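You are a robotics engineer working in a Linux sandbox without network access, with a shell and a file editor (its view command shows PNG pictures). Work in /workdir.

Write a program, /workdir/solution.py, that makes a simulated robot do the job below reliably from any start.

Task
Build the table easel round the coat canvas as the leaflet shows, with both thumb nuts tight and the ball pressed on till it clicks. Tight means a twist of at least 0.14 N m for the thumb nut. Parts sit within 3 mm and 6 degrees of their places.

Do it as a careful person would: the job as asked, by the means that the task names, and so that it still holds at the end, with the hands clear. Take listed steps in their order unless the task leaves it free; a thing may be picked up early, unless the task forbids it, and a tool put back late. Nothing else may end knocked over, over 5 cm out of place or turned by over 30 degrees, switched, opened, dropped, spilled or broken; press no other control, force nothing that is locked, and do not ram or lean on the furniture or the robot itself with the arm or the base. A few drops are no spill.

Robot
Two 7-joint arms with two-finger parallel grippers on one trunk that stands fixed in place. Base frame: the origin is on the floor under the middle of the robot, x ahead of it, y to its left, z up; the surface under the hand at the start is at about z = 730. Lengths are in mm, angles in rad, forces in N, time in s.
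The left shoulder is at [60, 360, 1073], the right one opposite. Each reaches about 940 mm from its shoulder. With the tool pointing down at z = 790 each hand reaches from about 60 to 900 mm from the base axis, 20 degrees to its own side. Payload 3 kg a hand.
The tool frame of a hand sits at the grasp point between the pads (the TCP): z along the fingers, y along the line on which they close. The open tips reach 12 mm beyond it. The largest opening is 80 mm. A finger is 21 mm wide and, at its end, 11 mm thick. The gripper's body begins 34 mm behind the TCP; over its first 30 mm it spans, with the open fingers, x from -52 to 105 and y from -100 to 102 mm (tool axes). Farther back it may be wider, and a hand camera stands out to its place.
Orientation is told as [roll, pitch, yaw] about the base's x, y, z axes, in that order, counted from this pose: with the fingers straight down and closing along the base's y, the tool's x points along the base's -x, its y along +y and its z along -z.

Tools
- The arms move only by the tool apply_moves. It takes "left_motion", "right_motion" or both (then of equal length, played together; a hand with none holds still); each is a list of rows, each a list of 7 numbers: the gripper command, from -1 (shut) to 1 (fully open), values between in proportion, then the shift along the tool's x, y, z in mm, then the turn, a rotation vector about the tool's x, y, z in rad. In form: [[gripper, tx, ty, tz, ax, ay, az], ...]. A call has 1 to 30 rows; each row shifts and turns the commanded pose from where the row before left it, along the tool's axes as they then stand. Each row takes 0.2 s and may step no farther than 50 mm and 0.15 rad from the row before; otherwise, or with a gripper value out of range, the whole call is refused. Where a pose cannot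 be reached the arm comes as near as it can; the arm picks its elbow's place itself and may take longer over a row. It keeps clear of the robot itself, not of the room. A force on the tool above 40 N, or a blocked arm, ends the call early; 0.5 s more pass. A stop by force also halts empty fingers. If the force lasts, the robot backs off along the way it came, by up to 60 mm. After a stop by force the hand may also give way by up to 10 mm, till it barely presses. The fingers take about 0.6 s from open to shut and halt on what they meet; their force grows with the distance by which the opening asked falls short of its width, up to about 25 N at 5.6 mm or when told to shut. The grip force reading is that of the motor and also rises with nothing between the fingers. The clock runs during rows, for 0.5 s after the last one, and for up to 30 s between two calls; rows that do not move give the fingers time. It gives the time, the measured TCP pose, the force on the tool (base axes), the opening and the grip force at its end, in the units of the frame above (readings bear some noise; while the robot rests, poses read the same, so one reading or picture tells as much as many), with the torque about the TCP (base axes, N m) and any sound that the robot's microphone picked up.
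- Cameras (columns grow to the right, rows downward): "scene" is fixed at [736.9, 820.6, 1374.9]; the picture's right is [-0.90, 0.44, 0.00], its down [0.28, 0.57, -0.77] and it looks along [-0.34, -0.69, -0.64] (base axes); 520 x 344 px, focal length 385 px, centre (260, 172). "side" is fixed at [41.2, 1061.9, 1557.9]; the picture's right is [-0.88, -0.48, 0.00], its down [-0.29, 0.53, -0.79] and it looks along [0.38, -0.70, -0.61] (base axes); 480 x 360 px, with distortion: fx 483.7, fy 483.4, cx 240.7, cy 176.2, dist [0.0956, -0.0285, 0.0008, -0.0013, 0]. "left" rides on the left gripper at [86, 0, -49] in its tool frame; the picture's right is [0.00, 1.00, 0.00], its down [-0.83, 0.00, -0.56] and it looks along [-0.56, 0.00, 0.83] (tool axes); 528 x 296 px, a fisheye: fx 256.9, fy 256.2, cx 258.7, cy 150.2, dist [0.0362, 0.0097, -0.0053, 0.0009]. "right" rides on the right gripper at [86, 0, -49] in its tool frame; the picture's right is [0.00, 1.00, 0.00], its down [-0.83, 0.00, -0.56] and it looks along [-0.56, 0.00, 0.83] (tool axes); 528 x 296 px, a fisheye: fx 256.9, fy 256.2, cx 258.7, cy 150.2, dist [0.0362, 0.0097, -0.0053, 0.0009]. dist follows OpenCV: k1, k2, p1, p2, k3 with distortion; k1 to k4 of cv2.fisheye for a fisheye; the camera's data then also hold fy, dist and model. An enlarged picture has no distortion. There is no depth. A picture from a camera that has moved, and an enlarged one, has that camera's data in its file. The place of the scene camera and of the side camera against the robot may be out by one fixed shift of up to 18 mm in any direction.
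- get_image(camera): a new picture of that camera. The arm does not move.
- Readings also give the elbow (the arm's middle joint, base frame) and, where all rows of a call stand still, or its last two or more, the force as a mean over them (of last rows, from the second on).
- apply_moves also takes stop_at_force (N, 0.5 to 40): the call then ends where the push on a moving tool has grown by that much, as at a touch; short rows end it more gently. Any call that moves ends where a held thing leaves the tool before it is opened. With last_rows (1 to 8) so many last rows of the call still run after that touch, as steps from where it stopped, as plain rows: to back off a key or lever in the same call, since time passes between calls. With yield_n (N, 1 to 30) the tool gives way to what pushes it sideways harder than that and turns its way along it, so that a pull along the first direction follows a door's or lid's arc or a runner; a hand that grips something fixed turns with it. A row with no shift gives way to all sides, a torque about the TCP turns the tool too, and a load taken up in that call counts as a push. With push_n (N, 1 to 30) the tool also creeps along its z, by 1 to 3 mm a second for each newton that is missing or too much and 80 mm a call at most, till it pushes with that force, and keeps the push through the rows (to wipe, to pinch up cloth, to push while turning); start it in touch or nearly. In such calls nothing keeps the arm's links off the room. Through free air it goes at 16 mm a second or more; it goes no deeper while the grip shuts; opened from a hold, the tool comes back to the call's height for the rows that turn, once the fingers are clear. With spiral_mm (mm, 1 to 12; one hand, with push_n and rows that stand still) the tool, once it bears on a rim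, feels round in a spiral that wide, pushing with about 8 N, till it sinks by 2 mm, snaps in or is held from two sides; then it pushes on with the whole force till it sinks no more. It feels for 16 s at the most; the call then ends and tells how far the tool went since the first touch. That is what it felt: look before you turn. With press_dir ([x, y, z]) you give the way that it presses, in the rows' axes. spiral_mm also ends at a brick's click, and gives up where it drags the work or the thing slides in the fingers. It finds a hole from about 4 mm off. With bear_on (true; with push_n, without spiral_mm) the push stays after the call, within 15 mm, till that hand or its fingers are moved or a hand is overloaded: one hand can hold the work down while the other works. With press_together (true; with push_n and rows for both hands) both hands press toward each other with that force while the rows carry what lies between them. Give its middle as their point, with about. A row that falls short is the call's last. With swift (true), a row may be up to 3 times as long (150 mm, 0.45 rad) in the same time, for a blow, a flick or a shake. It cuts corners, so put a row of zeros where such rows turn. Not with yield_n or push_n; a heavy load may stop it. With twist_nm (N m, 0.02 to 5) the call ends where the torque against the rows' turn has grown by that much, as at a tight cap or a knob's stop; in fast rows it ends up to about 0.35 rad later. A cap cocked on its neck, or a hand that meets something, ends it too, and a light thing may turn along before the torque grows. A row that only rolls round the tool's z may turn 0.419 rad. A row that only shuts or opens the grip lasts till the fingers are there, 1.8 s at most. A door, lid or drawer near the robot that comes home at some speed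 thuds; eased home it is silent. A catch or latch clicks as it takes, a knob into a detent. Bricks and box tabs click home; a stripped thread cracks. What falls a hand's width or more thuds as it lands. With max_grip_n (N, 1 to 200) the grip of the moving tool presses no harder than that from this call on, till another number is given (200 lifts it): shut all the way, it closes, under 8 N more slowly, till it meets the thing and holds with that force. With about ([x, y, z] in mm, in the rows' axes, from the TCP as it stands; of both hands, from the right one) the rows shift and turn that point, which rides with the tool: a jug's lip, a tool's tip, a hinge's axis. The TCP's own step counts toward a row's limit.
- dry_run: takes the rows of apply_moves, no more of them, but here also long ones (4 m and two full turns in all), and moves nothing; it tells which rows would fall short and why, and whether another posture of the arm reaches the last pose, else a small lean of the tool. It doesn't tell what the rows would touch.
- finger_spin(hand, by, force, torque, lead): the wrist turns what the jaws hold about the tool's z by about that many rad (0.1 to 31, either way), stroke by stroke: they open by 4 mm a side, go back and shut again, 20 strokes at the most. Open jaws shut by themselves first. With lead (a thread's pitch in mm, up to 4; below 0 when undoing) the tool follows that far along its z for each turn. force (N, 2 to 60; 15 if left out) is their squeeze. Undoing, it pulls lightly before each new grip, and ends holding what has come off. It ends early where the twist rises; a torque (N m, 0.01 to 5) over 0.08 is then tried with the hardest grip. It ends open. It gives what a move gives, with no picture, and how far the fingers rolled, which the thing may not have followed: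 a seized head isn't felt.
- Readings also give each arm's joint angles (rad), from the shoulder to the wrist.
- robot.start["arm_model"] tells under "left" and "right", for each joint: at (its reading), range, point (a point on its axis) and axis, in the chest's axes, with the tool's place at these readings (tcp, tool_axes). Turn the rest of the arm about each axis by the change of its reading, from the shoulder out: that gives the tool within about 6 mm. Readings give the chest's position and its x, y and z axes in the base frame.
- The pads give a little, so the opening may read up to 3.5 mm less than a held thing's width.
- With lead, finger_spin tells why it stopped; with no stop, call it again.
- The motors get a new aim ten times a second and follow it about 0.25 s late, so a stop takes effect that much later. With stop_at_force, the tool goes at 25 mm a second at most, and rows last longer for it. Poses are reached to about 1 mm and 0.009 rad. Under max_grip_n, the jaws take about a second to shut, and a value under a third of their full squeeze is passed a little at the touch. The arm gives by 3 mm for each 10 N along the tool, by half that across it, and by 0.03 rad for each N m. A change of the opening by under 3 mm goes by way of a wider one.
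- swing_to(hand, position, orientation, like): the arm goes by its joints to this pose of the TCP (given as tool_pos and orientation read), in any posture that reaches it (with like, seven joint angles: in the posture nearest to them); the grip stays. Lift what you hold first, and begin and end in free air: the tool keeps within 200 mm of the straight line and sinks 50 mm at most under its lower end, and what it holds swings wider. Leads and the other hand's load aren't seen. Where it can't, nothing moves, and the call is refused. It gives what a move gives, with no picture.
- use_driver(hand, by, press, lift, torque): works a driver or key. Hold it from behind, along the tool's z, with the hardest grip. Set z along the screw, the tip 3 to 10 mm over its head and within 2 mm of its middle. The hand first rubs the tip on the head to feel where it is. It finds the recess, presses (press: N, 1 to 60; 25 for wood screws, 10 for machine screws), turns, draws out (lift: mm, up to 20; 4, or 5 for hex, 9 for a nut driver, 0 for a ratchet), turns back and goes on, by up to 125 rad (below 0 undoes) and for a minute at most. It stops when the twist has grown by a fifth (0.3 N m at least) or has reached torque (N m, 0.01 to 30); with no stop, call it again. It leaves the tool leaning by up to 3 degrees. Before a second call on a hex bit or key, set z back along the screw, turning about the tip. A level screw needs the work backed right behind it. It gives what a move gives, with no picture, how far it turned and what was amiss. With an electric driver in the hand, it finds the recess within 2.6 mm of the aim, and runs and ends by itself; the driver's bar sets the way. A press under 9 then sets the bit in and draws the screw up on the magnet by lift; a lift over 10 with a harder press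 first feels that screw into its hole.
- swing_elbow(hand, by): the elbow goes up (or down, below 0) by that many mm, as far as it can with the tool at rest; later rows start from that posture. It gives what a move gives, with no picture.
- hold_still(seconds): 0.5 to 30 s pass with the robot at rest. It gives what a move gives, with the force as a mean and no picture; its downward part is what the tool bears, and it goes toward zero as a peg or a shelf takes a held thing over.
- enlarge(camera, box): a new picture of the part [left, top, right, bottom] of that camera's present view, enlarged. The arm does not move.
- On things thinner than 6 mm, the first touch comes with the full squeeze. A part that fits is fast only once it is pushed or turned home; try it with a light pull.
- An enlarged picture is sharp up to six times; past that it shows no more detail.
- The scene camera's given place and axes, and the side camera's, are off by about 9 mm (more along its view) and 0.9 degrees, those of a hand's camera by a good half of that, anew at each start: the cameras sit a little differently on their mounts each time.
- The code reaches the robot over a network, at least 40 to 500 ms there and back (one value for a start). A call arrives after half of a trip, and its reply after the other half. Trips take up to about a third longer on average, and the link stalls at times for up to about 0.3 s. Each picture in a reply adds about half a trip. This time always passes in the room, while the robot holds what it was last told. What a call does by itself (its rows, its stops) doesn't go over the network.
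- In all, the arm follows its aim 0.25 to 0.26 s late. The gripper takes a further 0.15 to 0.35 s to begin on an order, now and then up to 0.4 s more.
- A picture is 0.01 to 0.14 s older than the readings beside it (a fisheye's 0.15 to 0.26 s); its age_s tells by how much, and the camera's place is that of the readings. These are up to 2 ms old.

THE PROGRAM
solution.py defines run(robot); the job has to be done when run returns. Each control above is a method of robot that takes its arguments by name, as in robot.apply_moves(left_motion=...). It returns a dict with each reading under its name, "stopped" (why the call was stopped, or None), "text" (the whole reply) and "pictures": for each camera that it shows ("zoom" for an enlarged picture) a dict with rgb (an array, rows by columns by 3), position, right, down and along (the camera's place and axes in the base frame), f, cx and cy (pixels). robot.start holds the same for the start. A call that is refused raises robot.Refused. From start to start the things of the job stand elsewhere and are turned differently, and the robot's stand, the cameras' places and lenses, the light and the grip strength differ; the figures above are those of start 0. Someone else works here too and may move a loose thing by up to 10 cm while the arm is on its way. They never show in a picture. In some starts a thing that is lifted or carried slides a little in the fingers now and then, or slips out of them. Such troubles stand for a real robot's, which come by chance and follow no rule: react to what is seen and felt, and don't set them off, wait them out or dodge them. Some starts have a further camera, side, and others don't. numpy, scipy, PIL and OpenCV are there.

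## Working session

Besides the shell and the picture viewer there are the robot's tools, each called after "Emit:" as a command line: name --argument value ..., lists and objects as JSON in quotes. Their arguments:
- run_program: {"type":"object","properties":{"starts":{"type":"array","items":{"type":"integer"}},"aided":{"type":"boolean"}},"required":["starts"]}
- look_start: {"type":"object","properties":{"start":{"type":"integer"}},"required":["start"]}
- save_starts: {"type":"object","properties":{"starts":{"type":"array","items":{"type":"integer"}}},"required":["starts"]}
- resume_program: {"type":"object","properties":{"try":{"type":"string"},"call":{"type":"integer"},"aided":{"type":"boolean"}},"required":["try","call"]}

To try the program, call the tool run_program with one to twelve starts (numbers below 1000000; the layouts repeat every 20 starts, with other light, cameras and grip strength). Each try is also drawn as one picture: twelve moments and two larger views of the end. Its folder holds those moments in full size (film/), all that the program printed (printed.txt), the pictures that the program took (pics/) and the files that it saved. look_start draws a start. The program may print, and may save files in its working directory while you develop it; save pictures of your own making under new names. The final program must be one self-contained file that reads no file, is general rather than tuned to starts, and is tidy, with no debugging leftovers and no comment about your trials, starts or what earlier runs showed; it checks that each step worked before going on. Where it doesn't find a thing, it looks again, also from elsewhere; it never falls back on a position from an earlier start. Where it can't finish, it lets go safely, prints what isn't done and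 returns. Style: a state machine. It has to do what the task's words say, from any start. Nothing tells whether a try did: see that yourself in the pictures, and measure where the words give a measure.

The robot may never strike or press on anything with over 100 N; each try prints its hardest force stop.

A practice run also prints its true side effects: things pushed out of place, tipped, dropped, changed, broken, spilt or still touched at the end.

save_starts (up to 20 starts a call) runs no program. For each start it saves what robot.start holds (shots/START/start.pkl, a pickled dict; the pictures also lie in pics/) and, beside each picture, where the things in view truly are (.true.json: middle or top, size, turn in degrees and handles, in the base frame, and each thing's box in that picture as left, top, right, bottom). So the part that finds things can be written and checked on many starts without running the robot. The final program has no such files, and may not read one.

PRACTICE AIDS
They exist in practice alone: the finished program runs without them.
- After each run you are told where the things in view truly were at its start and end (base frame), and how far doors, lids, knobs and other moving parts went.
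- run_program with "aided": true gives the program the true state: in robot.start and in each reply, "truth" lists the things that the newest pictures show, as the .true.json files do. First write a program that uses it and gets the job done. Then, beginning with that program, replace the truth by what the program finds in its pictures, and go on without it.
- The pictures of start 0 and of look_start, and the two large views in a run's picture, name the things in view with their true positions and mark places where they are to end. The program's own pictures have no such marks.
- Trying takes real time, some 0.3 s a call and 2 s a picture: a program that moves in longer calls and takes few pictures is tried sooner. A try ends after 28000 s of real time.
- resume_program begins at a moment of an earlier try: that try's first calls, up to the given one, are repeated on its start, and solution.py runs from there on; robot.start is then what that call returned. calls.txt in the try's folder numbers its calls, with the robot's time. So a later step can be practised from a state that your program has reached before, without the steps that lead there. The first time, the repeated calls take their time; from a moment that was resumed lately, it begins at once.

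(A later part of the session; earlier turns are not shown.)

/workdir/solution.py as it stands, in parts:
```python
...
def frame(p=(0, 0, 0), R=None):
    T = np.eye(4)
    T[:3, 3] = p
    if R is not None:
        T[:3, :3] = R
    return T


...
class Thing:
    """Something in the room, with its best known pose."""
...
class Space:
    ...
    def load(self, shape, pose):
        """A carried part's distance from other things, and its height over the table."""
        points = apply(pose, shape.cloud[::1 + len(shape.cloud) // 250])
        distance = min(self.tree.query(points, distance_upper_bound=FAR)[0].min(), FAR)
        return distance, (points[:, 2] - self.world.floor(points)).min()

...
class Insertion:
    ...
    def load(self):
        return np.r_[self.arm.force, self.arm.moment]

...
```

```bash
cd /workdir; cmp solution.py runs/052_start164/solution.py && echo "delivered file = tested file"; python3 - <<'E'
import numpy as np, solution as s
nominal={}
for st in s.STEPS:
    nominal.setdefault(st.kind,[]).append(s.Thing(st.kind,s.frame((0,0,738))@st.place).centre)
for k,v in nominal.items(): print(k,[np.round(c,1).tolist() for c in v])
end={
156:dict(upright=[(676,80,861),(676,-19,861)],ledge=[(659,30,831)],rail=[(685,30,925)],mast=[(692,30,968)],canvas=[(662,29,910)],clamp=[(681,30,987)],drawer=[(612,30,757)],pot=[(588,-32,790)],nut=[(687,-19,940),(687,80,940)],ball=[(700,30,1018)]),
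157:dict(upright=[(726,180,861),(726,81,861)],ledge=[(709,130,831)],rail=[(735,130,925)],mast=[(743,130,968)],canvas=[(712,130,910)],clamp=[(733,130,987)],drawer=[(664,131,757)],pot=[(638,68,790)],nut=[(737,180,940),(738,81,940)],ball=[(752,130,1018)]),
158:dict(upright=[(576,130,861),(576,30,861)],ledge=[(559,80,831)],rail=[(585,80,925)],mast=[(593,81,968)],canvas=[(561,80,910)],clamp=[(583,81,987)],drawer=[(512,80,757)],pot=[(488,19,790)],nut=[(587,30,940),(587,130,940)],ball=[(602,81,1018)]),
159:dict(upright=[(576,30,861),(577,-70,861)],ledge=[(560,-20,831)],rail=[(586,-20,925)],mast=[(594,-20,968)],canvas=[(562,-21,910)],clamp=[(585,-21,987)],drawer=[(514,-21,757)],pot=[(489,-82,790)],nut=[(588,30,940),(589,-70,940)],ball=[(604,-21,1018)]),
160:dict(upright=[(626,230,861),(626,130,861)],ledge=[(609,180,831)],rail=[(636,180,925)],mast=[(642,180,968)],canvas=[(612,179,910)],clamp=[(632,180,987)],drawer=[(564,180,757)],pot=[(538,119,790)],nut=[(638,130,940),(638,230,940)],ball=[(650,180,1018)]),
161:dict(upright=[(778,30,861),(779,-70,861)],ledge=[(761,-20,831)],rail=[(788,-20,925)],mast=[(796,-20,968)],canvas=[(764,-20,910)],clamp=[(787,-20,987)],drawer=[(716,-21,757)],pot=[(691,-83,790)],nut=[(790,-70,940),(789,30,940)],ball=[(806,-20,1018)]),
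162:dict(upright=[(726,30,861),(726,-70,861)],ledge=[(709,-20,831)],rail=[(736,-20,925)],mast=[(744,-20,968)],canvas=[(712,-19,910)],clamp=[(734,-20,987)],drawer=[(663,-20,757)],pot=[(638,-81,790)],nut=[(737,30,940),(738,-69,940)],ball=[(754,-20,1018)]),
163:dict(upright=[(676,180,861),(676,80,861)],ledge=[(659,130,831)],rail=[(685,130,925)],mast=[(692,130,968)],canvas=[(661,131,910)],clamp=[(682,130,988)],drawer=[(614,130,757)],pot=[(588,68,790)],nut=[(687,80,940),(687,180,940)],ball=[(700,130,1018)]),
164:dict(upright=[(726,130,861),(726,30,861)],ledge=[(709,80,831)],rail=[(735,81,925)],mast=[(743,81,968)],canvas=[(712,79,910)],clamp=[(733,81,987)],drawer=[(663,80,757)],pot=[(639,18,790)],nut=[(737,130,940),(737,30,940)],ball=[(752,81,1018)])}
for n,parts in end.items():
    base=(np.mean(parts['upright'],0)-np.mean(nominal['upright'],0))*(1,1,0)
    err={k:max(min(np.linalg.norm(np.array(p)-base-c) for c in nominal[k]) for p in ps) for k,ps in parts.items()}
    print(n,{k:round(float(e),1) for k,e in err.items()})
E
```

```text
delivered file = tested file
upright [[38.2, -50.0, 861.3], [38.2, 50.0, 861.3]]
peg [[22.7, -50.0, 815.7], [22.7, 50.0, 815.7]]
ledge [[21.2, 0.0, 830.7]]
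rail [[47.1, 0.0, 924.7]]
nut [[49.3, -50.0, 940.5], [49.3, 50.0, 940.5]]
mast [[53.3, 0.0, 969.2]]
canvas [[22.9, 0.0, 910.5]]
clamp [[42.8, 0.0, 987.9]]
ball [[60.4, 0.0, 1019.6]]
drawer [[-25.2, 0.0, 757.5]]
pot [[-49.8, -62.0, 789.8]]
brush [[-56.5, 24.4, 787.0]]
156 {'upright': 0.6, 'ledge': 0.6, 'rail': 0.6, 'mast': 1.6, 'canvas': 2.1, 'clamp': 1.1, 'drawer': 0.9, 'pot': 0.5, 'nut': 0.7, 'ball': 2.4}
157 {'upright': 0.6, 'ledge': 0.6, 'rail': 0.6, 'mast': 2.3, 'canvas': 1.5, 'clamp': 2.6, 'drawer': 1.6, 'pot': 0.5, 'nut': 1.1, 'ball': 4.1}
158 {'upright': 0.3, 'ledge': 0.3, 'rail': 0.4, 'mast': 2.4, 'canvas': 0.6, 'clamp': 2.7, 'drawer': 0.8, 'pot': 1.0, 'nut': 0.5, 'ball': 4.2}
159 {'upright': 0.6, 'ledge': 0.5, 'rail': 0.7, 'mast': 2.6, 'canvas': 1.4, 'clamp': 4.1, 'drawer': 1.4, 'pot': 0.5, 'nut': 1.5, 'ball': 5.6}
160 {'upright': 0.3, 'ledge': 0.3, 'rail': 1.1, 'mast': 1.5, 'canvas': 1.7, 'clamp': 1.6, 'drawer': 1.5, 'pot': 1.0, 'nut': 1.0, 'ball': 2.4}
161 {'upright': 0.6, 'ledge': 0.6, 'rail': 0.7, 'mast': 2.6, 'canvas': 1.0, 'clamp': 3.9, 'drawer': 1.4, 'pot': 1.1, 'nut': 0.8, 'ball': 5.5}
162 {'upright': 0.3, 'ledge': 0.3, 'rail': 1.1, 'mast': 3.1, 'canvas': 1.7, 'clamp': 3.5, 'drawer': 0.6, 'pot': 1.0, 'nut': 1.4, 'ball': 6.0}
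163 {'upright': 0.3, 'ledge': 0.3, 'rail': 0.4, 'mast': 1.5, 'canvas': 1.2, 'clamp': 1.3, 'drawer': 1.5, 'pot': 0.2, 'nut': 0.5, 'ball': 2.4}
164 {'upright': 0.3, 'ledge': 0.3, 'rail': 1.1, 'mast': 2.4, 'canvas': 1.7, 'clamp': 2.7, 'drawer': 0.6, 'pot': 1.0, 'nut': 0.5, 'ball': 4.2}
```

```bash
cd /workdir; grep -n -i -E "mast" solution.py | cut -c1-170 | head -50; ls shots/0 shots/0/pics start0/pics 2>/dev/null | head -40; python3 - <<'E'
import json,glob
f=sorted(glob.glob('/workdir/shots/0/**/*.true.json',recursive=True))[0]
d=json.load(open(f)); items=d if isinstance(d,list) else d.get('things',d)
print(type(d), list(d)[:6] if isinstance(d,dict) else '')
for t in items:
    if any(k in json.dumps(t) for k in ('mast','ball','clamp','place')): print(json.dumps(t)[:420])
E
```

```text
304:def make_mast():
398:          'mast': make_mast(), 'clamp': make_clamp(), 'drawer': make_drawer(), 'peg': make_peg(),
1440:MATERIAL = {'box': 'walnut', 'upright': 'beech', 'ledge': 'beech', 'rail': 'beech', 'mast': 'beech',
1448:RESTS = {'box': [Z], 'upright': [Y], 'ledge': [Z, -Z, X, -X], 'rail': [Z, -Z, X], 'mast': [X, Y],
1574:    lifts = (0, 8) if kind in ('upright', 'mast', 'brush') else (0,)      # these may lie on rests
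1704:    for group in (('box',), ('drawer', 'ledge'), ('rail', 'upright'), ('mast', 'clamp', 'pot'),
1820:LOOSE = ('upright', 'upright', 'peg', 'peg', 'ledge', 'rail', 'nut', 'nut', 'mast', 'clamp', 'ball',
2106:    'mast': [(axis, width, [(0, 0, z) for z in (52, 72, 25)]) for axis, width in ((X, 10), (Y, 18))],
2121:PUSH_SITES = {'upright': [(0, 0, 166)], 'peg': [(0, 0, 39)], 'ledge': [(2, 0, 12)], 'mast': [(0, 0, 98)],
2135:    count = 36 if kind == 'brush' else 24 if kind in ROUND else 2 if kind in ('upright', 'mast', 'rail') else 1
2311:    for skew in (0, 11, 22) if part.kind in ('mast', 'upright') else (0,):
2372:                'upright': [(Y, 0), (X, 0)], 'mast': [(X, 0), (Y, 0.2)], 'rail': [(Z, 0), (X, 0.5)],
2542:SOCKET_DEPTH, MAST_DEPTH = 19.4, 13.0
2569:    Step('mast', 'mast', on_easel(0, 0, RAIL_TOP - MAST_DEPTH), ['head rail'], [MAST_DEPTH * Z]),
2571:    Step('clamp', 'clamp', on_easel(0, 0, LEDGE_LEVEL + 162), ['mast'], [27 * Z, 37 * Z]),
2572:    Step('ball', 'ball', on_easel(0, 0, RAIL_TOP - MAST_DEPTH + 88), ['mast'], [10 * Z]),
2588:        'mast': Fit(5, 7, (0,), (0.5, 0.5, 0.4, 0.04, 0.06, 0.04)),
2885:        if self.step.kind == 'clamp':                      # draw the loose mast forward, so the lip clears the canvas
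2886:            self.easel.parts['mast'].pose = self.easel.place(NAMED['mast']) @ turn(-DEG * Y)
3415:            if self.failed is State.INSERT and part.kind == 'clamp':     # drawing it off might lift the mast as well
shots/0:
pics
start.pkl

shots/0/pics:
000_left.json
000_left.png
000_left.true.json
000_right.json
000_right.png
000_right.true.json
000_scene.json
000_scene.png
000_scene.true.json
000_side.json
000_side.png
000_side.true.json

start0/pics:
000_left.json
000_left.png
000_right.json
000_right.png
000_scene.json
000_scene.png
000_side.json
000_side.png
<class 'dict'> ['time_s', 'things']
{"name": "easel mast", "centre": [675.0, 416.0, 755.0], "size": [18.0, 10.0, 98.0], "yaw": 148.0, "tilt": 90, "foot_top_z": [746.0, 764.0], "box": [236, 173, 289, 182]}
{"name": "canvas clamp", "centre": [385.0, -29.0, 746.0], "size": [44.0, 48.0, 22.0], "yaw": -111.0, "tilt": 8, "foot_top_z": [732.0, 761.0], "box": [5, 26, 41, 71]}
{"name": "ball finial", "centre": [795.0, -88.0, 742.0], "size": [24.0, 24.0, 24.0], "yaw": 169.0, "tilt": 0, "foot_top_z": [730.0, 753.0], "box": [68, 199, 78, 210]}
```

```bash
cd /workdir; grep -h -E "^.{0,14}final" runs/*/printed.txt | python3 -c "
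import sys,re
for l in list(sys.stdin)[-14:]:
    print(' | '.join(m.group(0) for m in re.finditer(r'(head rail|mast|clamp|ball): \[[^\]]*\]',l)))
"; sed -n '/^STEPS = /,/^NAMED/p' solution.py; sed -n '/^FITS = /,/^$/p' solution.py; sed -n '/    def place(self, step/,/    def shortfall/p' solution.py | head -60
```

```text
STEPS = [
    *[Step(f'{side} upright', 'upright', on_easel(0, y, 0), ['box'], [SOCKET_DEPTH * Z])
      for side, y in SIDE_Y.items()],
    *[Step(f'{side} peg', 'peg', on_easel(PEG_PIN - 7, y, PEG_HOLE, swing(Z, -X)), [f'{side} upright'], [PEG_PIN * Z])
      for side, y in SIDE_Y.items()],
    Step('ledge', 'ledge', on_easel(0, 0, LEDGE_LEVEL), UPRIGHTS,
         [(SHOULDER - LEDGE_LEVEL) * Z, (STUD_TOP - LEDGE_LEVEL) * Z]),
    Step('head rail', 'rail', on_easel(0, 0, SHOULDER), UPRIGHTS, [(STUD_TOP - SHOULDER) * Z]),
    *[Step(f'{side} thumb nut', 'nut', on_easel(0, y, RAIL_TOP), [f'{side} upright'], [(STUD_TOP - RAIL_TOP) * Z])
      for side, y in SIDE_Y.items()],
    Step('mast', 'mast', on_easel(0, 0, RAIL_TOP - MAST_DEPTH), ['head rail'], [MAST_DEPTH * Z]),
    Step('canvas', 'canvas', on_easel(-22, 0, LEDGE_LEVEL + 12.6), ['ledge'], [4.5 * Z, 10.5 * Z, 10.5 * Z - 8 * X]),
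    Step('clamp', 'clamp', on_easel(0, 0, LEDGE_LEVEL + 162), ['mast'], [27 * Z, 37 * Z]),
    Step('ball', 'ball', on_easel(0, 0, RAIL_TOP - MAST_DEPTH + 88), ['mast'], [10 * Z]),
    Step('drawer', 'drawer', frame((-77.5, 0, SLOT_Z[0] + 0.5)), ['box'], [-118.5 * X]),
    Step('pot', 'pot', frame((*RING, DECK + 0.8)), ['box'], [5.7 * Z]),
    Step('brush', 'brush', frame((CLIP_X, 24.4, DECK + 13)), ['box'], [8 * Z])]
NAMED = {step.name: step for step in STEPS}
FITS = {'upright': Fit(6, 8, (0,), (0.4, 0.4, 0.3, 0.015, 0.025, 0.025)),
        'peg': Fit(3, 3.5, (0, 4, 8), (0.4, 0.4, 1.5, 0.04, 0.04, 0.1)),
        'ledge': Fit(2.5, 5, (53, 58, 70), (0.5, 0.5, 0.7, 0.02, 0.05, 0.03)),
        'rail': Fit(3, 5, (0,), (0.7, 0.7, 0.4, 0.02, 0.02, 0.04)),
        'nut': Fit(4, 4, (4.5,), (0.3, 0.3, 0.7, 0.02, 0.02, 0.1)),
        'mast': Fit(5, 7, (0,), (0.5, 0.5, 0.4, 0.04, 0.06, 0.04)),
        'canvas': Fit(3, 4, (0,), (1.5, 2.5, 0.5, 0.01, 0.06, 0.02)),
        'clamp': Fit(4, 4, (0,), (0.5, 0.5, 1.5, 0.04, 0.06, 0.05)),
        'ball': Fit(5, 30, (0,), (0.3, 0.3, 0.7, 0.03, 0.03, 0.1)),
        'drawer': Fit(2.5, 3.5, (62, 75), (1.0, 0.7, 0.4, 0.01, 0.01, 0.01)),
        'pot': Fit(4, 4, (0,), (0.4, 0.4, 0.3, 0.01, 0.01, 0.1)),
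        'brush': Fit(3, 3, (0, 2, 4, 6), (0.7, 2.0, 0.7, 0.01, 0.1, 0.02))}

    def place(self, step, offset=(0, 0, 0)):
        """A part's pose at an offset from its place, going by how the parts that carry it really stand."""
        if step.kind == 'canvas':                          # it leans toward the head rail, however the ledge droops
            foot, head = self.place_on('ledge', step), apply(self.place_on('head rail', step), CANVAS_HEAD)
            return tool_frame(foot[:3, 3], head - foot[:3, 3], foot[:3, 1]) @ frame(offset)
        poses = [self.place_on(name, step) @ frame(offset) for name in step.on]
        if len(poses) == 1:
            return poses[0]
        right, left = (apply(pose, y * Y) for pose, y in zip(poses, SIDE_Y.values()))
        return tool_frame((right + left) / 2, poses[0][:3, 2] + poses[1][:3, 2], left - right)

    def miss(self, step, part, point=np.zeros(3)):
        """How far a point of a part is short of its place along the way in, and its offset across that way."""
        axis = unit(step.way[0])
        offset = apply(inv(self.place(step)) @ part.pose, point) - point
        return offset @ axis, offset - (offset @ axis) * axis

    def shortfall(self, step, part):
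```

```bash
cd /workdir; sed -n '/    def align(self)/,/    def recover(self)/p' src/k_builder.py | cut -c1-125; grep -n "class Insertion" src/*.py; sed -n '2875,2990p' solution.py
```

```text
    def align(self):
        """Measure how the part lies in the fingers and against its place."""
        arm, part, step = self.arm, self.part, self.step
        planned, views = arm.grasp, self.watch_way()
        self.measure_held(views)
        if agreement(part.shape, part.pose, views, self.world.screens(part), 0.7)[0] < 0.5:
            raise Trouble(f'the {step.name} is not seen to lie squarely in the fingers')
        if self.doubt(views, 0.4):
            return State.RECHECK
        return State.CARRY if (np.array(gap(planned, arm.grasp)) > (4, 0.08)).any() else State.INSERT

    def recheck(self):
        """Look closely at a built part that is in doubt. If it is amiss, the held one is set aside for the time."""
        step, part = NAMED[self.doubted], self.easel.parts[self.doubted]
        views = self.watch(outline_points(part), part)
        if self.locate(step, part, views) and self.easel.shortfall(step, part) < 2.5:
            self.trusted.append(step.name)
            self.doubted = None
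        else:
            self.errands.append(self.part)
        return State.CARRY

    def insert(self):
        """Bring the part to the mouth of its hole, find the way in with a light touch, and push it home."""
        step = self.step
        insertion = Insertion(self.arm, self.easel, step, self.visits[State.INSERT])
        self.rig.clicked = False
        insertion.enter()
        if step.kind in ('nut', 'ball'):
            insertion.press()
        else:
            insertion.drive(FITS[step.kind].let_go[self.option.stop] or -4.0)
        self.fastened = step.kind == 'ball' and self.rig.clicked
        note('clicked', self.rig.clicked)  # dev
        return State.CONFIRM

    def confirm(self):
        """Let go only when the part is seen, or the ball heard, to have gone in."""
        step, arm, felt = self.step, self.arm, self.arm.grasp
        if not (self.gone_in(self.glance()) or self.fastened):
            arm.grasp, self.part.pose = felt, arm.pose @ inv(felt)
            if not self.gone_in(self.watch_way()):
                raise Trouble(f'the {step.name} did not go in')
        release(self.world, arm, self.option.opening)
        return State.SCREW if step.kind == 'nut' else State.VERIFY

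    def screw(self):
        """Turn the nut down its stud till it is tight. One that has bound on the way is first turned back."""
        stroke, self.option = plan_stroke(self.world, self.rig, self.part, self.place())
        note('stroke plan', self.option.arm.side, self.option.cost, len(stroke), stroke[0][:3, 2], stroke[-1][:3, 2], self.op
        arm = self.arm = self.scout.take_turn(self.option.arm)
        arm.set_opening(self.option.opening)
        travel(self.world, arm, stroke[0] @ frame(-STROKE * Z), self.option.posture)
        come_up(arm, stroke[0])
        if self.fastened:
            unscrew(arm, stroke, 1.5)
        self.fastened = screw_down(arm, stroke, max(self.shortfall(), 0) + 1.5 * self.fastened)
        back_out(self.world, arm)
        arm.set_opening(60, max_grip_n=FULL_GRIP)
        return State.VERIFY

    def verify(self):
        """See that the part is there, and how far in."""
        step, part, kind = self.step, self.part, self.step.kind
        points = np.vstack([outline_points(part), apply(self.place() @ inv(part.pose), outline_points(part))])
        watching = gap(self.rig.other(self.arm).pose, rest_pose(self.rig.other(self.arm)))[0] > 10
        if not (watching and self.locate(step, part, self.glance())
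                or self.locate(step, part, self.watch(points, part))):
            return self.not_there()
        self.misses = 0
        again = State.SCREW if kind == 'nut' else State.PUSH
        if self.shortfall() > (1.5 if self.visits[again] < 2 else 2.5):
            return again
        if kind in ('nut', 'ball') and not self.fastened and self.visits[again] < 3:
            return again
        part.built_in, self.easel.parts[step.name] = True, part
        return State.NEXT_STEP

    def not_there(self):
        """The part is not seen in its place: look with the other hand, and then for where it has gone."""
        self.misses += 1
        if self.misses < 2:
            self.arm = self.rig.other(self.arm)
            return State.VERIFY
        print(f'The {self.step.name} is not in its place.')
        self.misses, self.fastened = 0, False
        self.easel.parts.pop(self.step.name, None)
        if self.easel.carries_others(self.step.name):
            return State.GIVE_UP
        self.scout.look_for(self.part)
        return State.FIND

    def push(self):
        """Press the part home with the fingertips. A canvas that is in the clamp's way is tipped back first."""
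        easel, step, part = self.easel, self.step, self.part
        if step.kind == 'clamp' and easel.shortfall(NAMED['canvas'], easel.parts['canvas']) > 1.5:
            step, part = NAMED['canvas'], easel.parts['canvas']
        axis, out = -push_direction(step.kind), easel.shortfall(step, part) + 12
        way = [easel.place(step, short * axis) for short in np.linspace(0, out, int(out / 18) + 2)]
        options = Berth(self.world, self.rig, part, way, (0,)).extend(fresh_options(self.rig.arms, pokes(step.kind)))
        if not options:
            raise Trouble(f'the fingers cannot get at the {step.name}')
        option = self.option = options[0]
        arm, hold = self.scout.take_turn(option.arm), inv(way[0]) @ option.tool
        self.arm, start = arm, way[-1] @ hold
        note('reach', arm.side, option.cost, p6(hold), option.tool[:3, 2])  # dev
        arm.set_opening(0)
        travel(self.world, arm, start @ frame(-30 * Z), option.posture)
        arm.move(start)
        force = min(FITS[step.kind].push * min(1 + 0.3 * (self.visits[State.PUSH] - 1), 2), 37)
        self.rig.clicked = False
        arm.feel(easel.place(step, (-14 if step.kind == 'ball' else -3) * axis) @ hold, force, pace=1.0)
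        self.fastened |= self.rig.clicked
        note('pushed', p6(inv(easel.place(step)) @ arm.pose @ inv(hold)), arm.force, self.fastened)  # dev
        arm.move(start)
        back_out(self.world, arm)
        arm.set_opening(60)
        return State.VERIFY

    def draw_out(self):
        """Straighten the held part, and take it out the way it came; each further try may pull harder."""
        step, arm, axis = self.step, self.arm, unit(self.step.way[0])
        offsets = offsets_in(step)
        near = np.argmin([gap(self.place(offset), self.part.pose)[0] for offset in offsets])
        offsets = offsets[near + 1:] or offsets[-1:]
        if len(step.on) > 1:
            self.measure_grasp(self.glance())
            depth = max(self.easel.miss(step, self.part, y * Y)[0] for y in SIDE_Y.values())
            offsets = [depth * axis, *(offset for offset in offsets if offset @ axis > depth)]
        poses = [self.place(offset) @ arm.grasp for offset in offsets]
        if arm.follow(poses, 2.5, stop_at_force=2 + 2 * self.visits[State.RECOVER]):
            self.measure_held(self.watch_way())
            raise Trouble(f'the {step.name} catches on its way out')

    def recover(self):
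src/j_handling.py:84:class Insertion:
            stopped, depth = arm.feel(self.tool(self.straight(goal)), FITS[kind].push, pace), self.miss()[0]
            push = self.straight(0)[:3, :3].T @ arm.force
            if not stopped or depth < max(goal, 0) + 1.8:
                return
            self.aside = self.aside + GIVE * self.across @ self.across.T @ push - 0.4 * X * (kind == 'clamp')
            arm.move(self.tool(self.straight(depth + 1.5)), pace=2)
        raise Trouble(f'the {self.step.name} binds on its way in')

    def drive(self, goal):
        """Go on from just inside the hole; slowly at the end."""
        if self.step.kind == 'clamp':                      # draw the loose mast forward, so the lip clears the canvas
            self.easel.parts['mast'].pose = self.easel.place(NAMED['mast']) @ turn(-DEG * Y)
        for short, pace in ((max(goal, 4), 3 if self.entry > 25 else 1.2), (goal, 0.7)):
            if self.miss()[0] > short + 2.5:
                self.feed(short, pace)

    def press(self):
        """Go on till the part bears with its whole push, wherever that is."""
        self.arm.feel(self.tool(self.straight(-14)), FITS[self.step.kind].push, pace=0.7)


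# ---------------------------------------------------------------------------
# Turning a thumb nut
# ---------------------------------------------------------------------------

NUT_WIDTH, NUT_LEAD = 23.4, 1.0
NUT_TWIST = 0.21           # N m; a good margin over what counts as tight
NUT_TOUCH = 0.09           # the twist that tells of the seat
LIGHT_GRIP = 10.0          # the fingers slip at this grip before the box would turn


def plan_stroke(world, rig, nut, seat):
    """The best run of tool poses clockwise round a nut, and the option that it begins with.

    The tool leans as far as the arm's reach calls for, and still turns about the thread.
    """
    berth, best = Berth(world, rig, nut, [seat, seat @ frame(2 * Z)], (9,)), (HOPELESS, None, None)
    turns = symmetries('nut')[::-1]
    for arm, lean in itertools.product(rig.arms, np.arange(-32, 33, 8) * DEG):
        height = 3 + FINGER_TIP * np.cos(lean) + FINGER_HALF * abs(np.sin(lean))
        holds = turns @ tool_frame(height * Z, rot(lean * Y) @ -Z, Y)
        costs, postures, _ = berth.strains(arm, holds)
        for i in np.flatnonzero(costs < 5):
            costs[i] += berth.rate(holds[i], NUT_WIDTH)[0] + HOPELESS * (berth.space.links(postures[i], arm) < 20)
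        for first, count in itertools.product(range(len(turns)), range(4, 14)):
            run = np.arange(first, first + count) % len(turns)
            cost = costs[run].max() + 10 / count + 2 * abs(lean)
            if cost < best[0] and np.abs(np.diff(postures[run], axis=0)).max() < 0.7:
                rises = NUT_LEAD / len(turns) * np.arange(count)[::-1]
                stroke = [seat @ frame(rise * Z) @ hold for rise, hold in zip(rises, holds[run])]
                best = cost, stroke, Option(cost, arm, None, stroke[0], NUT_WIDTH + 9, posture=postures[first])
    if not best[1]:
        raise Trouble('the fingers cannot get at the thumb nut')
    return best[1:]


def turn_once(arm, stroke, pace, grip, twist):
    """Grip a nut, turn it along some poses, and come back open; tells whether a twist ended the turn."""
    opening = 40 * (arm.grip + 1)
    shut_on(arm, NUT_WIDTH, grip)
    stopped = arm.follow(stroke[1:], pace, twist_nm=twist)
    arm.set_opening(opening)
    arm.move(*stroke[np.argmin([gap(pose, arm.pose)[1] for pose in stroke])::-1], pace=18)
    if stopped and 'twist' not in stopped and 'torque' not in stopped:
        raise Trouble(f'the turn of the thumb nut was stopped: {stopped}')
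    return bool(stopped)


def screw_down(arm, stroke, height):
    """Turn a nut, that is about that high over its seat, down its thread; tells whether it got tight."""
    for _ in range(int((height + 2) / NUT_LEAD * 24 / (len(stroke) - 1)) + 1):
        if turn_once(arm, stroke, 18, LIGHT_GRIP, NUT_TOUCH):
            if any(turn_once(arm, stroke[:4], 3.8, FULL_GRIP, NUT_TWIST) for _ in range(3)):
                return True
    return False


def unscrew(arm, stroke, turns):
    arm.move(*stroke, pace=18)
    for _ in range(int(turns * 24 / (len(stroke) - 1)) + 1):
        turn_once(arm, stroke[::-1], 10, FULL_GRIP, 2 * NUT_TWIST)
    arm.move(*stroke[::-1], pace=18)


# ---------------------------------------------------------------------------
# The state machine
# ---------------------------------------------------------------------------

State = enum.Enum('State', 'SURVEY FORESEE NEXT_STEP FIND SHOVE SHIFT_BOX PICK CARRY HAND_OVER PUT_DOWN ALIGN '
                           'RECHECK INSERT CONFIRM SCREW VERIFY PUSH RECOVER REVIEW FINISH GIVE_UP DONE')
AT_EASEL = (State.INSERT, State.CONFIRM, State.SCREW, State.PUSH)
PATIENCE = 12              # how often one step may come back to the same state
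FAULTS = (Trouble, ArithmeticError, LookupError, ValueError, cv2.error)      # the last ones: a fit came to nothing


class Builder:
    """Builds the easel step by step. Each state is a method that gives the next state."""

    def __init__(self, robot):
        self.rig, self.world = Rig(robot), World()
        self.scout, self.easel = Scout(self.rig, self.world), None
        self.state, self.failed = State.SURVEY, None
        self.visits = Counter()            # of each state, in the present step
        self.step = self.part = self.arm = None
        self.views = None                  # of the part where it lies
        self.option = None                 # the planned use of a grip
        self.errands = []                  # parts that are only to be set aside, the last one first
        self.set_aside = []                # in the present step
        self.box_shifted = False           # it is moved once at most, so that it stays near its place
        self.fastened = False              # the nut has been felt to be tight, or the ball heard to click
        self.misses = 0                    # looks in a row that did not show the part in its place
        self.doubted = None                # the name of a step done that is to be checked again
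        self.doubts = Counter()            # how often each has been
        self.trusted = []                  # those that a close look has borne out, in the present step

    def run(self):
```

```bash
cd /workdir; sed -n '/^class Arm/,/^class Rig/p' solution.py | grep -v '^$' | head -210; sed -n '/^def make_mast/,/^def make_drawer/p' solution.py | head -40; sed -n '/^def let_go/,/^$/p;/^def release/,/^$/p' solution.py
```

```text
class Arm:
    """One arm with its gripper and camera."""
    def __init__(self, rig, side):
        self.rig, self.side = rig, side
        self.outward = Y if side == 'left' else -Y
        self.chain = Chain(rig.start['arm_model'][side],
                           frame(rig.start['chest position'], np.array(rig.start['chest axes']).T))
        self.camera = Camera()
        self.held, self.grasp = None, None    # the part in the fingers, and the tool's pose in its axes
        self.width = 0.0                      # of the part, where it is held
        self.snags = []                       # tool poses that have led to trouble in the present step
        self.read(rig.start)
        self.aim = self.pose                  # the commanded pose
        self.grip = 1.0
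    def read(self, reply):
        R = Rotation.from_euler('xyz', reply[self.side + '_orientation']).as_matrix() @ TOOL_DOWN
        self.pose = frame(reply[self.side + '_tool_pos'], R)
        self.q = np.array(reply[self.side + '_joint angles'])
        self.force, self.moment = np.array(reply[self.side + '_ft_force']), np.array(reply[self.side + '_moment'])
        self.opening = reply[self.side + '_opening']
        if self.held:
            self.held.pose = self.pose @ inv(self.grasp)
    def rows(self, poses, pace):
        rows, last = [], self.aim
        for pose in poses:
            distance, angle = gap(last, pose)
            n, first = int(np.ceil(max(distance / pace, angle / min(0.008 * pace, 0.14), 1e-6))), last
            for i in range(n):
                following = between(first, pose, (i + 1) / n)
                step, last = inv(last) @ following, following
                rows.append([self.grip, *map(float, step[:3, 3]), *map(float, rotvec(step))])
        return rows
    def send(self, rows, **options):
        """Play rows, and keep track of the commanded pose."""
        reply = self.rig.call('apply_moves', **{self.side + '_motion': rows}, **options)
        start, stopped = self.aim, reply['stopped']
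        for row in rows:
            self.aim = self.aim @ frame(row[1:4], rot(row[4:]))
        if stopped and "row's line" in stopped:
            line, gone = (np.r_[T[:3, 3], 200 * rotvec(T)] for T in (inv(start) @ self.aim, inv(start) @ self.pose))
            self.aim = between(start, self.aim, gone @ line / (line @ line + 1e-9))
        elif stopped:
            self.aim = self.pose
        self.check_hold()
        return reply
    def follow(self, poses, pace, **options):
        """Play poses one after the other; gives why the arm stopped early, or None."""
        rows = self.rows(poses, pace)
        for i in range(0, len(rows), 30):
            stopped = self.send(rows[i:i + 30], **options)['stopped']
            if stopped:
                return stopped
        return None
    def move(self, *poses, pace=8.0):
        """Go along straight lines through free air."""
        stopped = self.follow(poses, pace)
        distance, angle = gap(self.pose, self.aim)
        if stopped:
            self.aim = self.pose
            raise Trouble(f'the {self.side} arm was stopped: {stopped}')
        if distance > 8 or angle > 0.05:
            self.aim = self.pose
            raise Refusal(f'the {self.side} arm fell short')
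    def feel(self, pose, force, pace=5.0):
        """Go slowly and straight to a pose; tells whether a push of that force ended it first."""
        return bool(self.follow([pose], pace, stop_at_force=force))
    def trim(self):
        """Take some of the miss of a free move for a lasting one, which the next moves make up for."""
        self.aim = between(self.aim, self.pose, 0.35)
    def swing(self, pose, posture):
        """Go through free air by the joints, so that the elbow ends where it is meant to."""
        angles = Rotation.from_matrix(pose[:3, :3] @ TOOL_DOWN).as_euler('xyz')
        reply = self.rig.call('swing_to', hand=self.side, position=pose[:3, 3].tolist(),
                              orientation=angles.tolist(), like=posture.tolist())
        self.aim = pose
        if reply['stopped'] or gap(self.pose, pose)[0] > 6:
            self.aim = self.pose
            self.check_hold()
            raise Trouble(f'the {self.side} arm was stopped: {reply["stopped"]}')
        self.check_hold()
    def ease(self, pose):
        """Make a very small move by the joints, which ends truer than one by rows."""
        try:
            self.swing(pose, self.q)
        except Refusal:
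            self.move(pose, pace=2)
    def check_hold(self):
        if self.held and self.opening < max(self.width - 7, 1):
            kind, self.held = self.held.kind, None
            raise Trouble(f'the {kind} slipped out of the fingers')
    def set_opening(self, width, **options):
        self.grip = float(np.clip(width / 40 - 1, -1, 1))
        self.send([[self.grip, 0, 0, 0, 0, 0, 0]], **options)
    def outline(self):
        """The hand and the arm, as they screen the other hand's camera."""
        rods, ball = Shape(), unit([v for v in itertools.product((-1, 0, 1), repeat=3) if any(v)])
        for a, b, radius in self.chain.pieces(self.q):
            rods.solid(np.vstack([a + radius * ball, b + radius * ball]))
        return [(hand_shape(round(self.opening)), self.pose), (rods.done(300.0), np.eye(4))]
    def picture(self, point, size):
        """An enlarged picture of about size mm round a point."""
        self.rig.come_to_rest()
        focal, centre, frame_size = LENS
        q = apply(inv(self.pose @ MOUNT @ self.camera.offset), point)
        off = max(np.hypot(q[0], q[1]), 1e-6)
        angle = np.arctan2(off, q[2])
        middle = centre + focal * angle * (1 + 0.036 * angle ** 2) * q[:2] / off
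        half = float(np.clip(focal * np.arctan(size / 2 / np.linalg.norm(q)), 30, 147))
        middle = np.clip(middle, half, frame_size - half)
        box = [int(v) for v in (*(middle - half), *(middle + half))]
        picture = self.rig.robot.enlarge(camera=self.side, box=box)['pictures']['zoom']
        view = View(picture, self.camera)
        self.pose = view.given @ inv(MOUNT)
        if self.held:
            self.held.pose = self.pose @ inv(self.grasp)
        view.screens = [(finger_shape(round(self.opening)), self.pose), *self.rig.other(self).outline()]
        return view
class Rig:
def make_mast():
    s = Shape().block((-5, 5), (-9, 9), (0, 88), edges='z').lathe([(3.5, 88), (3.5, 96.5), (2.2, 98)])
    return s.rectangle((-3.5, 3.5), (-7.5, 7.5), 0).rectangle((-4, 4), (-8, 8), 88).done()


def make_clamp():
    s = Shape(2.0).block((-37, 11), (-22, 22), (0, 16)).block((-37, -33), (-22, 22), (-6, 0))
    return s.rectangle((-5.5, 5.5), (-9.5, 9.5), 16).done()


def make_drawer():
def release(world, arm, opening):
    arm.held = None
    arm.set_opening(opening)
    back_out(world, arm)
```

```bash
cd /workdir; sed -n '/^class Berth/,/^def plan_takes/p' solution.py | grep -v '^$' | cut -c1-125; sed -n '/^def plan_takes/,/^def awkwardness/p;/^def grips/,/^def pinches/p;/^def come_up/,/^def release/p' solution.py | grep -v '^$' | head -110; sed -n '/^class Easel/,/    def place(self, step/p' solution.py | grep -v '^$'; sed -n '/    def recover(self)/,/    def review/p' solution.py; grep -n "    def " src/j_handling.py src/i*.py | head -50; grep -n -A4 "^SHOVE_GAP\|def take_turn" solution.py
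```

```text
class Berth:
    """A place where a part is taken or left.
    way lists the part's poses from that place outward, and it may be let go at any of the first
    `stops` of them. spares are the gaps that the open fingers may leave round it, the widest first.
    Where the other hand is to watch, a hand had better come from its own side.
    """
    def __init__(self, world, rig, part, way, spares, stops=1, watched=False, turning=True):
        self.space = Space(world, rig.arms[0], but=[part], alone=True, around=(way[0][:3, 3], 330 + part.shape.radius))
        self.way, self.spares, self.stops, self.watched = np.array(way), spares, stops, watched
        self.turns = symmetries(part.kind)[:None if turning else 1]
        self.rated = {}
    def room(self, poses, opening):
        """The least clearance of the hand along some poses, told up to 8 mm."""
        free = min(8, self.space.height(poses[0], opening) + 3)
        for pose in poses:
            if free > 0:
                free = min(free, self.space.hand(pose, opening, 8))
        return free
    def rate(self, hold, width, margin=1.2):
        """The cost of cramped room for a hold, how wide to open the fingers, and where."""
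        key = hold.tobytes(), width, margin
        if key not in self.rated:
            best, carried, closed = (np.inf, None, None), self.way @ hold, 8
            for stop in reversed(range(self.stops)):
                closed = min(closed, self.room(carried[stop:None if stop == self.stops - 1 else stop + 1], width))
                stroke = [carried[stop] @ frame(-out * Z) for out in (0, 14, 34, STROKE)]
                for spare in self.spares if closed > margin else ():
                    free = min(closed, self.room(stroke, width + spare))
                    cost = ((8 - free) / 5) ** 2 + 0.05 * (self.spares[0] - spare) + 0.3 * stop
                    if free > margin and cost < best[0]:
                        best = cost, min(width + spare, 80), stop
                    if free == closed:
                        break
            self.rated[key] = best
        return self.rated[key]
    def usable(self, grip):
        """The grip under those turns of the part that keep the hand above the table."""
        holds = self.turns @ grip.pose
        tools = self.way[self.stops - 1] @ holds
        return holds[(tools[:, 2, 2] < 0.3) & (self.space.height(tools, grip.width + self.spares[-1]) > grip.margin)]
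    def strains(self, arm, holds):
        """How hard each of some holds is on an arm, and its postures at both ends of the way."""
        tools = self.way[0] @ holds
        near, strains = arm.chain.solve(tools)
        far, able = near.copy(), np.isfinite(strains)
        if able.any():
            far[able], more = arm.chain.solve(self.way[-1] @ holds[able], near[able])
            back = arm.chain.solve(tools[able] @ frame(-STROKE * Z), near[able])[1]
            strains[able] = np.max([strains[able], more, back], 0)
        strains += 2.5 * self.watched * np.maximum(tools[:, :3, 2] @ arm.outward, 0) ** 2
        strains += 0.004 * np.maximum(-tools[:, :3, 3] @ arm.outward - 80, 0)
        for snag in arm.snags:
            strains += 1.2 * (np.linalg.norm((tools - snag)[:, :3] * (1, 1, 1, 0.01), axis=(1, 2)) < 0.5)
        return strains, near, far
    def extend(self, options, most=None):
        """The options, or the cheapest of them, carried on to this place as far as they can be."""
        usable = ((option, self.usable(option.grip)) for option in cheapest_first(options))
        usable = list(itertools.islice(((option, holds) for option, holds in usable if len(holds)), most))
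        found = []
        for arm in dict.fromkeys(option.arm for option, _ in usable):
            own = [(option, holds) for option, holds in usable if option.arm is arm]
            stack, end = np.concatenate([holds for _, holds in own]), 0
            strains, near, far = self.strains(arm, stack)
            for option, holds in own:
                best, limit, end = None, option.cost + 7, end + len(holds)
                for i in end - len(holds) + np.argsort(strains[end - len(holds):end]):
                    if option.cost + strains[i] > limit - 0.1:
                        break
                    cost, opening, stop = self.rate(stack[i], option.grip.width, option.grip.margin)
                    cost += option.cost + strains[i]
                    if cost < limit:
                        free = min(30, *(self.space.links(q, arm) for q in (near[i], far[i])))
                        cost += ((30 - free) / 13) ** 2 if free > 6 else np.inf
                    if cost < limit:
                        limit = cost
                        best = Option(cost, arm, option.grip, self.way[0] @ stack[i], opening, stop, option, near[i])
                found += [best] if best else []
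        return cheapest_first(found)
def table_berth(world, rig, part, pose):
    """The berth of a part that lies about. A round one is turned till the fingers can close on it level."""
    if part.kind in ROUND:
        axis, closing, up = ROUND[part.kind], GRIP_SITES[part.kind][0][0], pose[2, :3]
        pose = pose @ turn(np.arctan2(-up @ closing, up @ np.cross(axis, closing)) * axis)
    return Berth(world, rig, part, [shifted(pose, lift * Z) for lift in (0, 15, 35, 60)], (16, 11, 7))
def plan_takes(world, rig, part, rough=False):
def grips(kind):
    """All ways to hold a part in which the hand touches it with the pads alone."""
    found = []
    for closing, width, points in GRIP_SITES[kind]:
        straight = X if closing is Z else -Z
        flips = (1,) if len(symmetries(kind)) > 1 and closing is not Z else (1, -1)
        tilts = range(-30, 31, 10) if kind in ROUND and closing is Z else range(-180, 180, 10)
        for point, depth, tilt, flip in itertools.product(points, (11, 7.5, 4.7, 3), tilts, flips):
            approach = rot(tilt * DEG * closing) @ straight
            square = approach if kind == 'ball' else rot(round(tilt / 90) * np.pi / 2 * closing) @ straight
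            slant = np.linalg.norm(np.cross(approach, square))
            corner = FINGER_TIP * (approach @ square) + FINGER_HALF * slant
            pose = tool_frame(point + (depth - corner) * square, approach, flip * closing)
            if stands_clear(kind, pose, width + 6, (0 * Z, 20 * Z)):
                lever = np.linalg.norm(point - SHAPES[kind].centre) * (3 if kind == 'ledge' else 1)
                found.append(Grip(pose, width, 0.012 * lever + 0.003 * (11 - depth) ** 3 + 0.3 * slant))
    return found
@functools.lru_cache(maxsize=None)
def pinches(kind):
def plan_takes(world, rig, part, rough=False):
    """The ways to pick a part up, the cheapest first. A thin bar may be taken askew: it rolls as the fingers shut."""
    options, found = fresh_options(rig.arms, grips(part.kind) + rough * pinches(part.kind)), []
    for skew in (0, 11, 22) if part.kind in ('mast', 'upright') else (0,):
        for sign in {np.sign(skew), -np.sign(skew)} if not found or found[0].cost > 2 else ():
            berth = table_berth(world, rig, part, part.pose @ turn(sign * skew * DEG * Z))
            takes = [take._replace(cost=take.cost + 0.1 * skew) for take in berth.extend(options)]
            found = cheapest_first(found + takes)
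    return found
def awkwardness(world, rig, part, rough=False):
def come_up(arm, tool):
    """Bring the open fingers straight up to a pose round a part."""
    if (arm.feel(tool @ frame(-22 * Z), 5) or arm.feel(tool, 5, pace=2.5)) and gap(arm.pose, tool)[0] > 3.5:
        raise Bump('the fingers met something on their way')
def shut_on(arm, width, force=FULL_GRIP, slack=0.0):
    arm.set_opening(0, max_grip_n=force)
    if abs(arm.opening + 1 - width + slack / 2) > (3.5 if width > 6 else 2.8) + slack / 2:
        raise Trouble(f'the fingers shut to {arm.opening:.0f} mm on a part that is {width:.0f} mm wide')
def grasp(arm, part, tool, grip):
    come_up(arm, tool)
    shut_on(arm, grip.width, slack=grip.slack)
    arm.held, arm.width = part, grip.width - grip.slack
    arm.grasp = grip.pose @ frame(apply(inv(tool), arm.pose[:3, 3]) * (1, 0, 1))
def back_out(world, arm):
    """Draw the hand straight back till it is clear, or as far as the arm reaches."""
    space = Space(world, arm)
    poses = np.array([arm.aim @ frame(-distance * Z) for distance in (20, 40, STROKE, 80, 100, 120, 140)])
    poses = poses[:max(np.cumprod(arm.chain.solve(poses, arm.q)[1] < 5).sum(), 1)]
    arm.move(next((pose for pose in poses[2:] if space.hand(pose, arm.opening) > 15), poses[:3][-1]))
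def release(world, arm, opening):
class Easel:
    """The box and the parts that are built on it, by the names of their steps."""
    def __init__(self, world, box):
        self.world, self.box, self.parts = world, box, {'box': box}
        self.lost = False
    def place_on(self, name, step):
        return self.parts[name].pose @ inv(PLACES[name]) @ step.place
    def place(self, step, offset=(0, 0, 0)):
    def recover(self):
        """Get the hands clear, and take the step up again from where it stands."""
        world, part = self.world, self.part
        for arm in self.rig.arms:
            if not arm.held:
                get_clear(world, arm)
        if self.failed in (State.SURVEY, State.FORESEE, State.REVIEW, State.FINISH):
            return self.failed
        holder = next((arm for arm in self.rig.arms if arm.held), None)
        if holder:
            self.arm = holder
            if self.failed is State.INSERT and part.kind == 'clamp':     # drawing it off might lift the mast as well
                return State.CONFIRM
            if self.failed in AT_EASEL:
                self.draw_out()
            elif world.lift(part.shape, part.pose) < 30:
                holder.move(shifted(holder.aim, 50 * Z))
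                if self.failed is State.PUT_DOWN:
                    self.measure_grasp(self.watch(outline_points(part), part))
            elif self.failed is State.CARRY and self.visits[State.RECOVER] % 3 == 2:
                park(world, holder)
        if self.easel.lost:
            self.easel.move_to(self.scout.find_box())
        if holder:
            return State.CARRY
        if self.failed in (*AT_EASEL, State.VERIFY):
            return State.VERIFY
        if part in world.loose() and world.lift(part.shape, part.pose) > 14:
            self.scout.look_for(part)
        elif self.failed is State.PICK and self.visits[State.PICK] % 3 == 2:
            self.scout.take_stock()
        return State.FIND

    def review(self):
src/j_handling.py:87:    def __init__(self, arm, easel, step, attempt):
src/j_handling.py:98:    def straight(self, distance):
src/j_handling.py:101:    def canted(self, name, distance, other):
src/j_handling.py:108:    def tool(self, pose):
src/j_handling.py:112:    def miss(self):
src/j_handling.py:115:    def load(self):
src/j_handling.py:118:    def bearing(self):
src/j_handling.py:123:    def approach(self, way):
src/j_handling.py:131:    def dip(self, pose_at, rim):
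src/j_handling.py:143:    def find_hole(self, pose_at):
src/j_handling.py:160:    def enter(self):
src/j_handling.py:178:    def feed(self, goal, pace):
src/j_handling.py:191:    def drive(self, goal):
src/j_handling.py:199:    def press(self):
src/i_steps.py:73:    def __init__(self, world, box):
src/i_steps.py:77:    def place_on(self, name, step):
src/i_steps.py:80:    def place(self, step, offset=(0, 0, 0)):
src/i_steps.py:91:    def miss(self, step, part, point=np.zeros(3)):
src/i_steps.py:97:    def shortfall(self, step, part):
src/i_steps.py:102:    def berth(self, world, rig, step, part):
src/i_steps.py:107:    def shuts_in(self, rig, part):
src/i_steps.py:119:    def ties(self, step, part, slack=0.0):
src/i_steps.py:127:    def move_to(self, pose):
src/i_steps.py:132:    def follow_box(self, views):
src/i_steps.py:145:    def measure(self, views, more=()):
src/i_steps.py:154:    def doubtful(self, views, least):
src/i_steps.py:161:    def carries_others(self, name):
1847:    def take_turn(self, arm):
1848-        """Send the other arm out of the way."""
1849-        park(self.world, self.rig.other(arm))
1850-        return arm
1851-
--
2129:SHOVE_GAP = 6.0            # how far behind a thing the fingers come down to push it along
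2130-STROKE = 60.0              # how far the open hand comes straight up to a part
2131-
2132-
2133-def symmetries(kind):
```

```bash
cd /workdir; ls src; cat dev/ed.py; sed -n 1,50p dev/fake.py
```

```text
a_geometry.py
b_parts.py
c_vision.py
d_arms.py
e_world.py
f_search.py
g_scout.py
h_grips.py
i_steps.py
j_handling.py
k_builder.py
def sub(fn,a,b,n=1):
    fn='/workdir/src/'+fn.replace('.py','')+'.py' if '/' not in fn else fn
    s=open(fn).read(); assert s.count(a)>=1,(fn,a[:60]); open(fn,'w').write(s.replace(a,b) if n==0 else s.replace(a,b,n))
def cut(fn,a,b,new):
    """replace from the start of a up to (not including) b; b=None: to the end"""
    fn='/workdir/src/'+fn.replace('.py','')+'.py' if '/' not in fn else fn
    s=open(fn).read(); i=s.index(a); j=len(s) if b is None else s.index(b,i+1); open(fn,'w').write(s[:i]+new+s[j:])
exec(open('/workdir/dev/lib.py').read())
class Fake:
    class Refused(Exception): pass
    def __init__(s): s.n=0
    def bind(s,b,pic):
        s.b=b; s.pic=pic; s.st={a.side:dict(T=a.pose.copy(),q=a.q.copy(),o=a.opening) for a in b.rig.arms}
    def reply(s):
        r={'stopped':None,'text':'clock: 1'}; s.n+=1
        for k,v in s.st.items():
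            r.update({k+'_tool_pos':v['T'][:3,3],k+'_orientation':Rotation.from_matrix(v['T'][:3,:3]@TOOL_DOWN).as_euler('xyz'),k+'_joint angles':v['q'],k+'_ft_force':np.random.normal(0,.6,3),k+'_moment':np.random.normal(0,.025,3),k+'_opening':v['o']})
        return r
    def arm(s,k): return s.b.rig.arms[SIDES.index(k)]
    def apply_moves(s,**k):
        for side in SIDES:
            for row in k.get(side+'_motion',()):
                v=s.st[side]; v['T']=v['T']@frame(row[1:4],rot(row[4:])); v['q']=s.arm(side).chain.solve(v['T'],v['q'])[0][0]
                if row[0]>-1: v['o']=40*(row[0]+1)
        return s.reply()
    def swing_to(s,hand,position,orientation,like):
        s.st[hand].update(T=frame(position,Rotation.from_euler('xyz',orientation).as_matrix()@TOOL_DOWN),q=np.array(like)); return s.reply()
    def hold_still(s,seconds): return s.reply()
    def enlarge(s,camera,box):
        C=s.st[camera]['T']@MOUNT
        return {'pictures':{'zoom':dict(rgb=s.pic,position=C[:3,3],right=C[:3,0],down=C[:3,1],along=C[:3,2],f=600,cx=264,cy=264)}}
def fake(run,pat):
    r=Fake(); b=_load(sorted(glob.glob(f'/workdir/runs/{run}*/ck/*{pat}*'))[0],r); r.bind(b,np.random.randint(100,110,(528,528,3)).astype(np.uint8))
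    for k,v in dict(misses=0,doubted=None).items(): vars(b).setdefault(k,v)
    if not isinstance(b.doubts,Counter): b.doubts=Counter()
    b.rig.clicked=False; vars(b.world).setdefault('deck',None)
    for a in b.rig.arms: a.moment=np.zeros(3)
    return b
```

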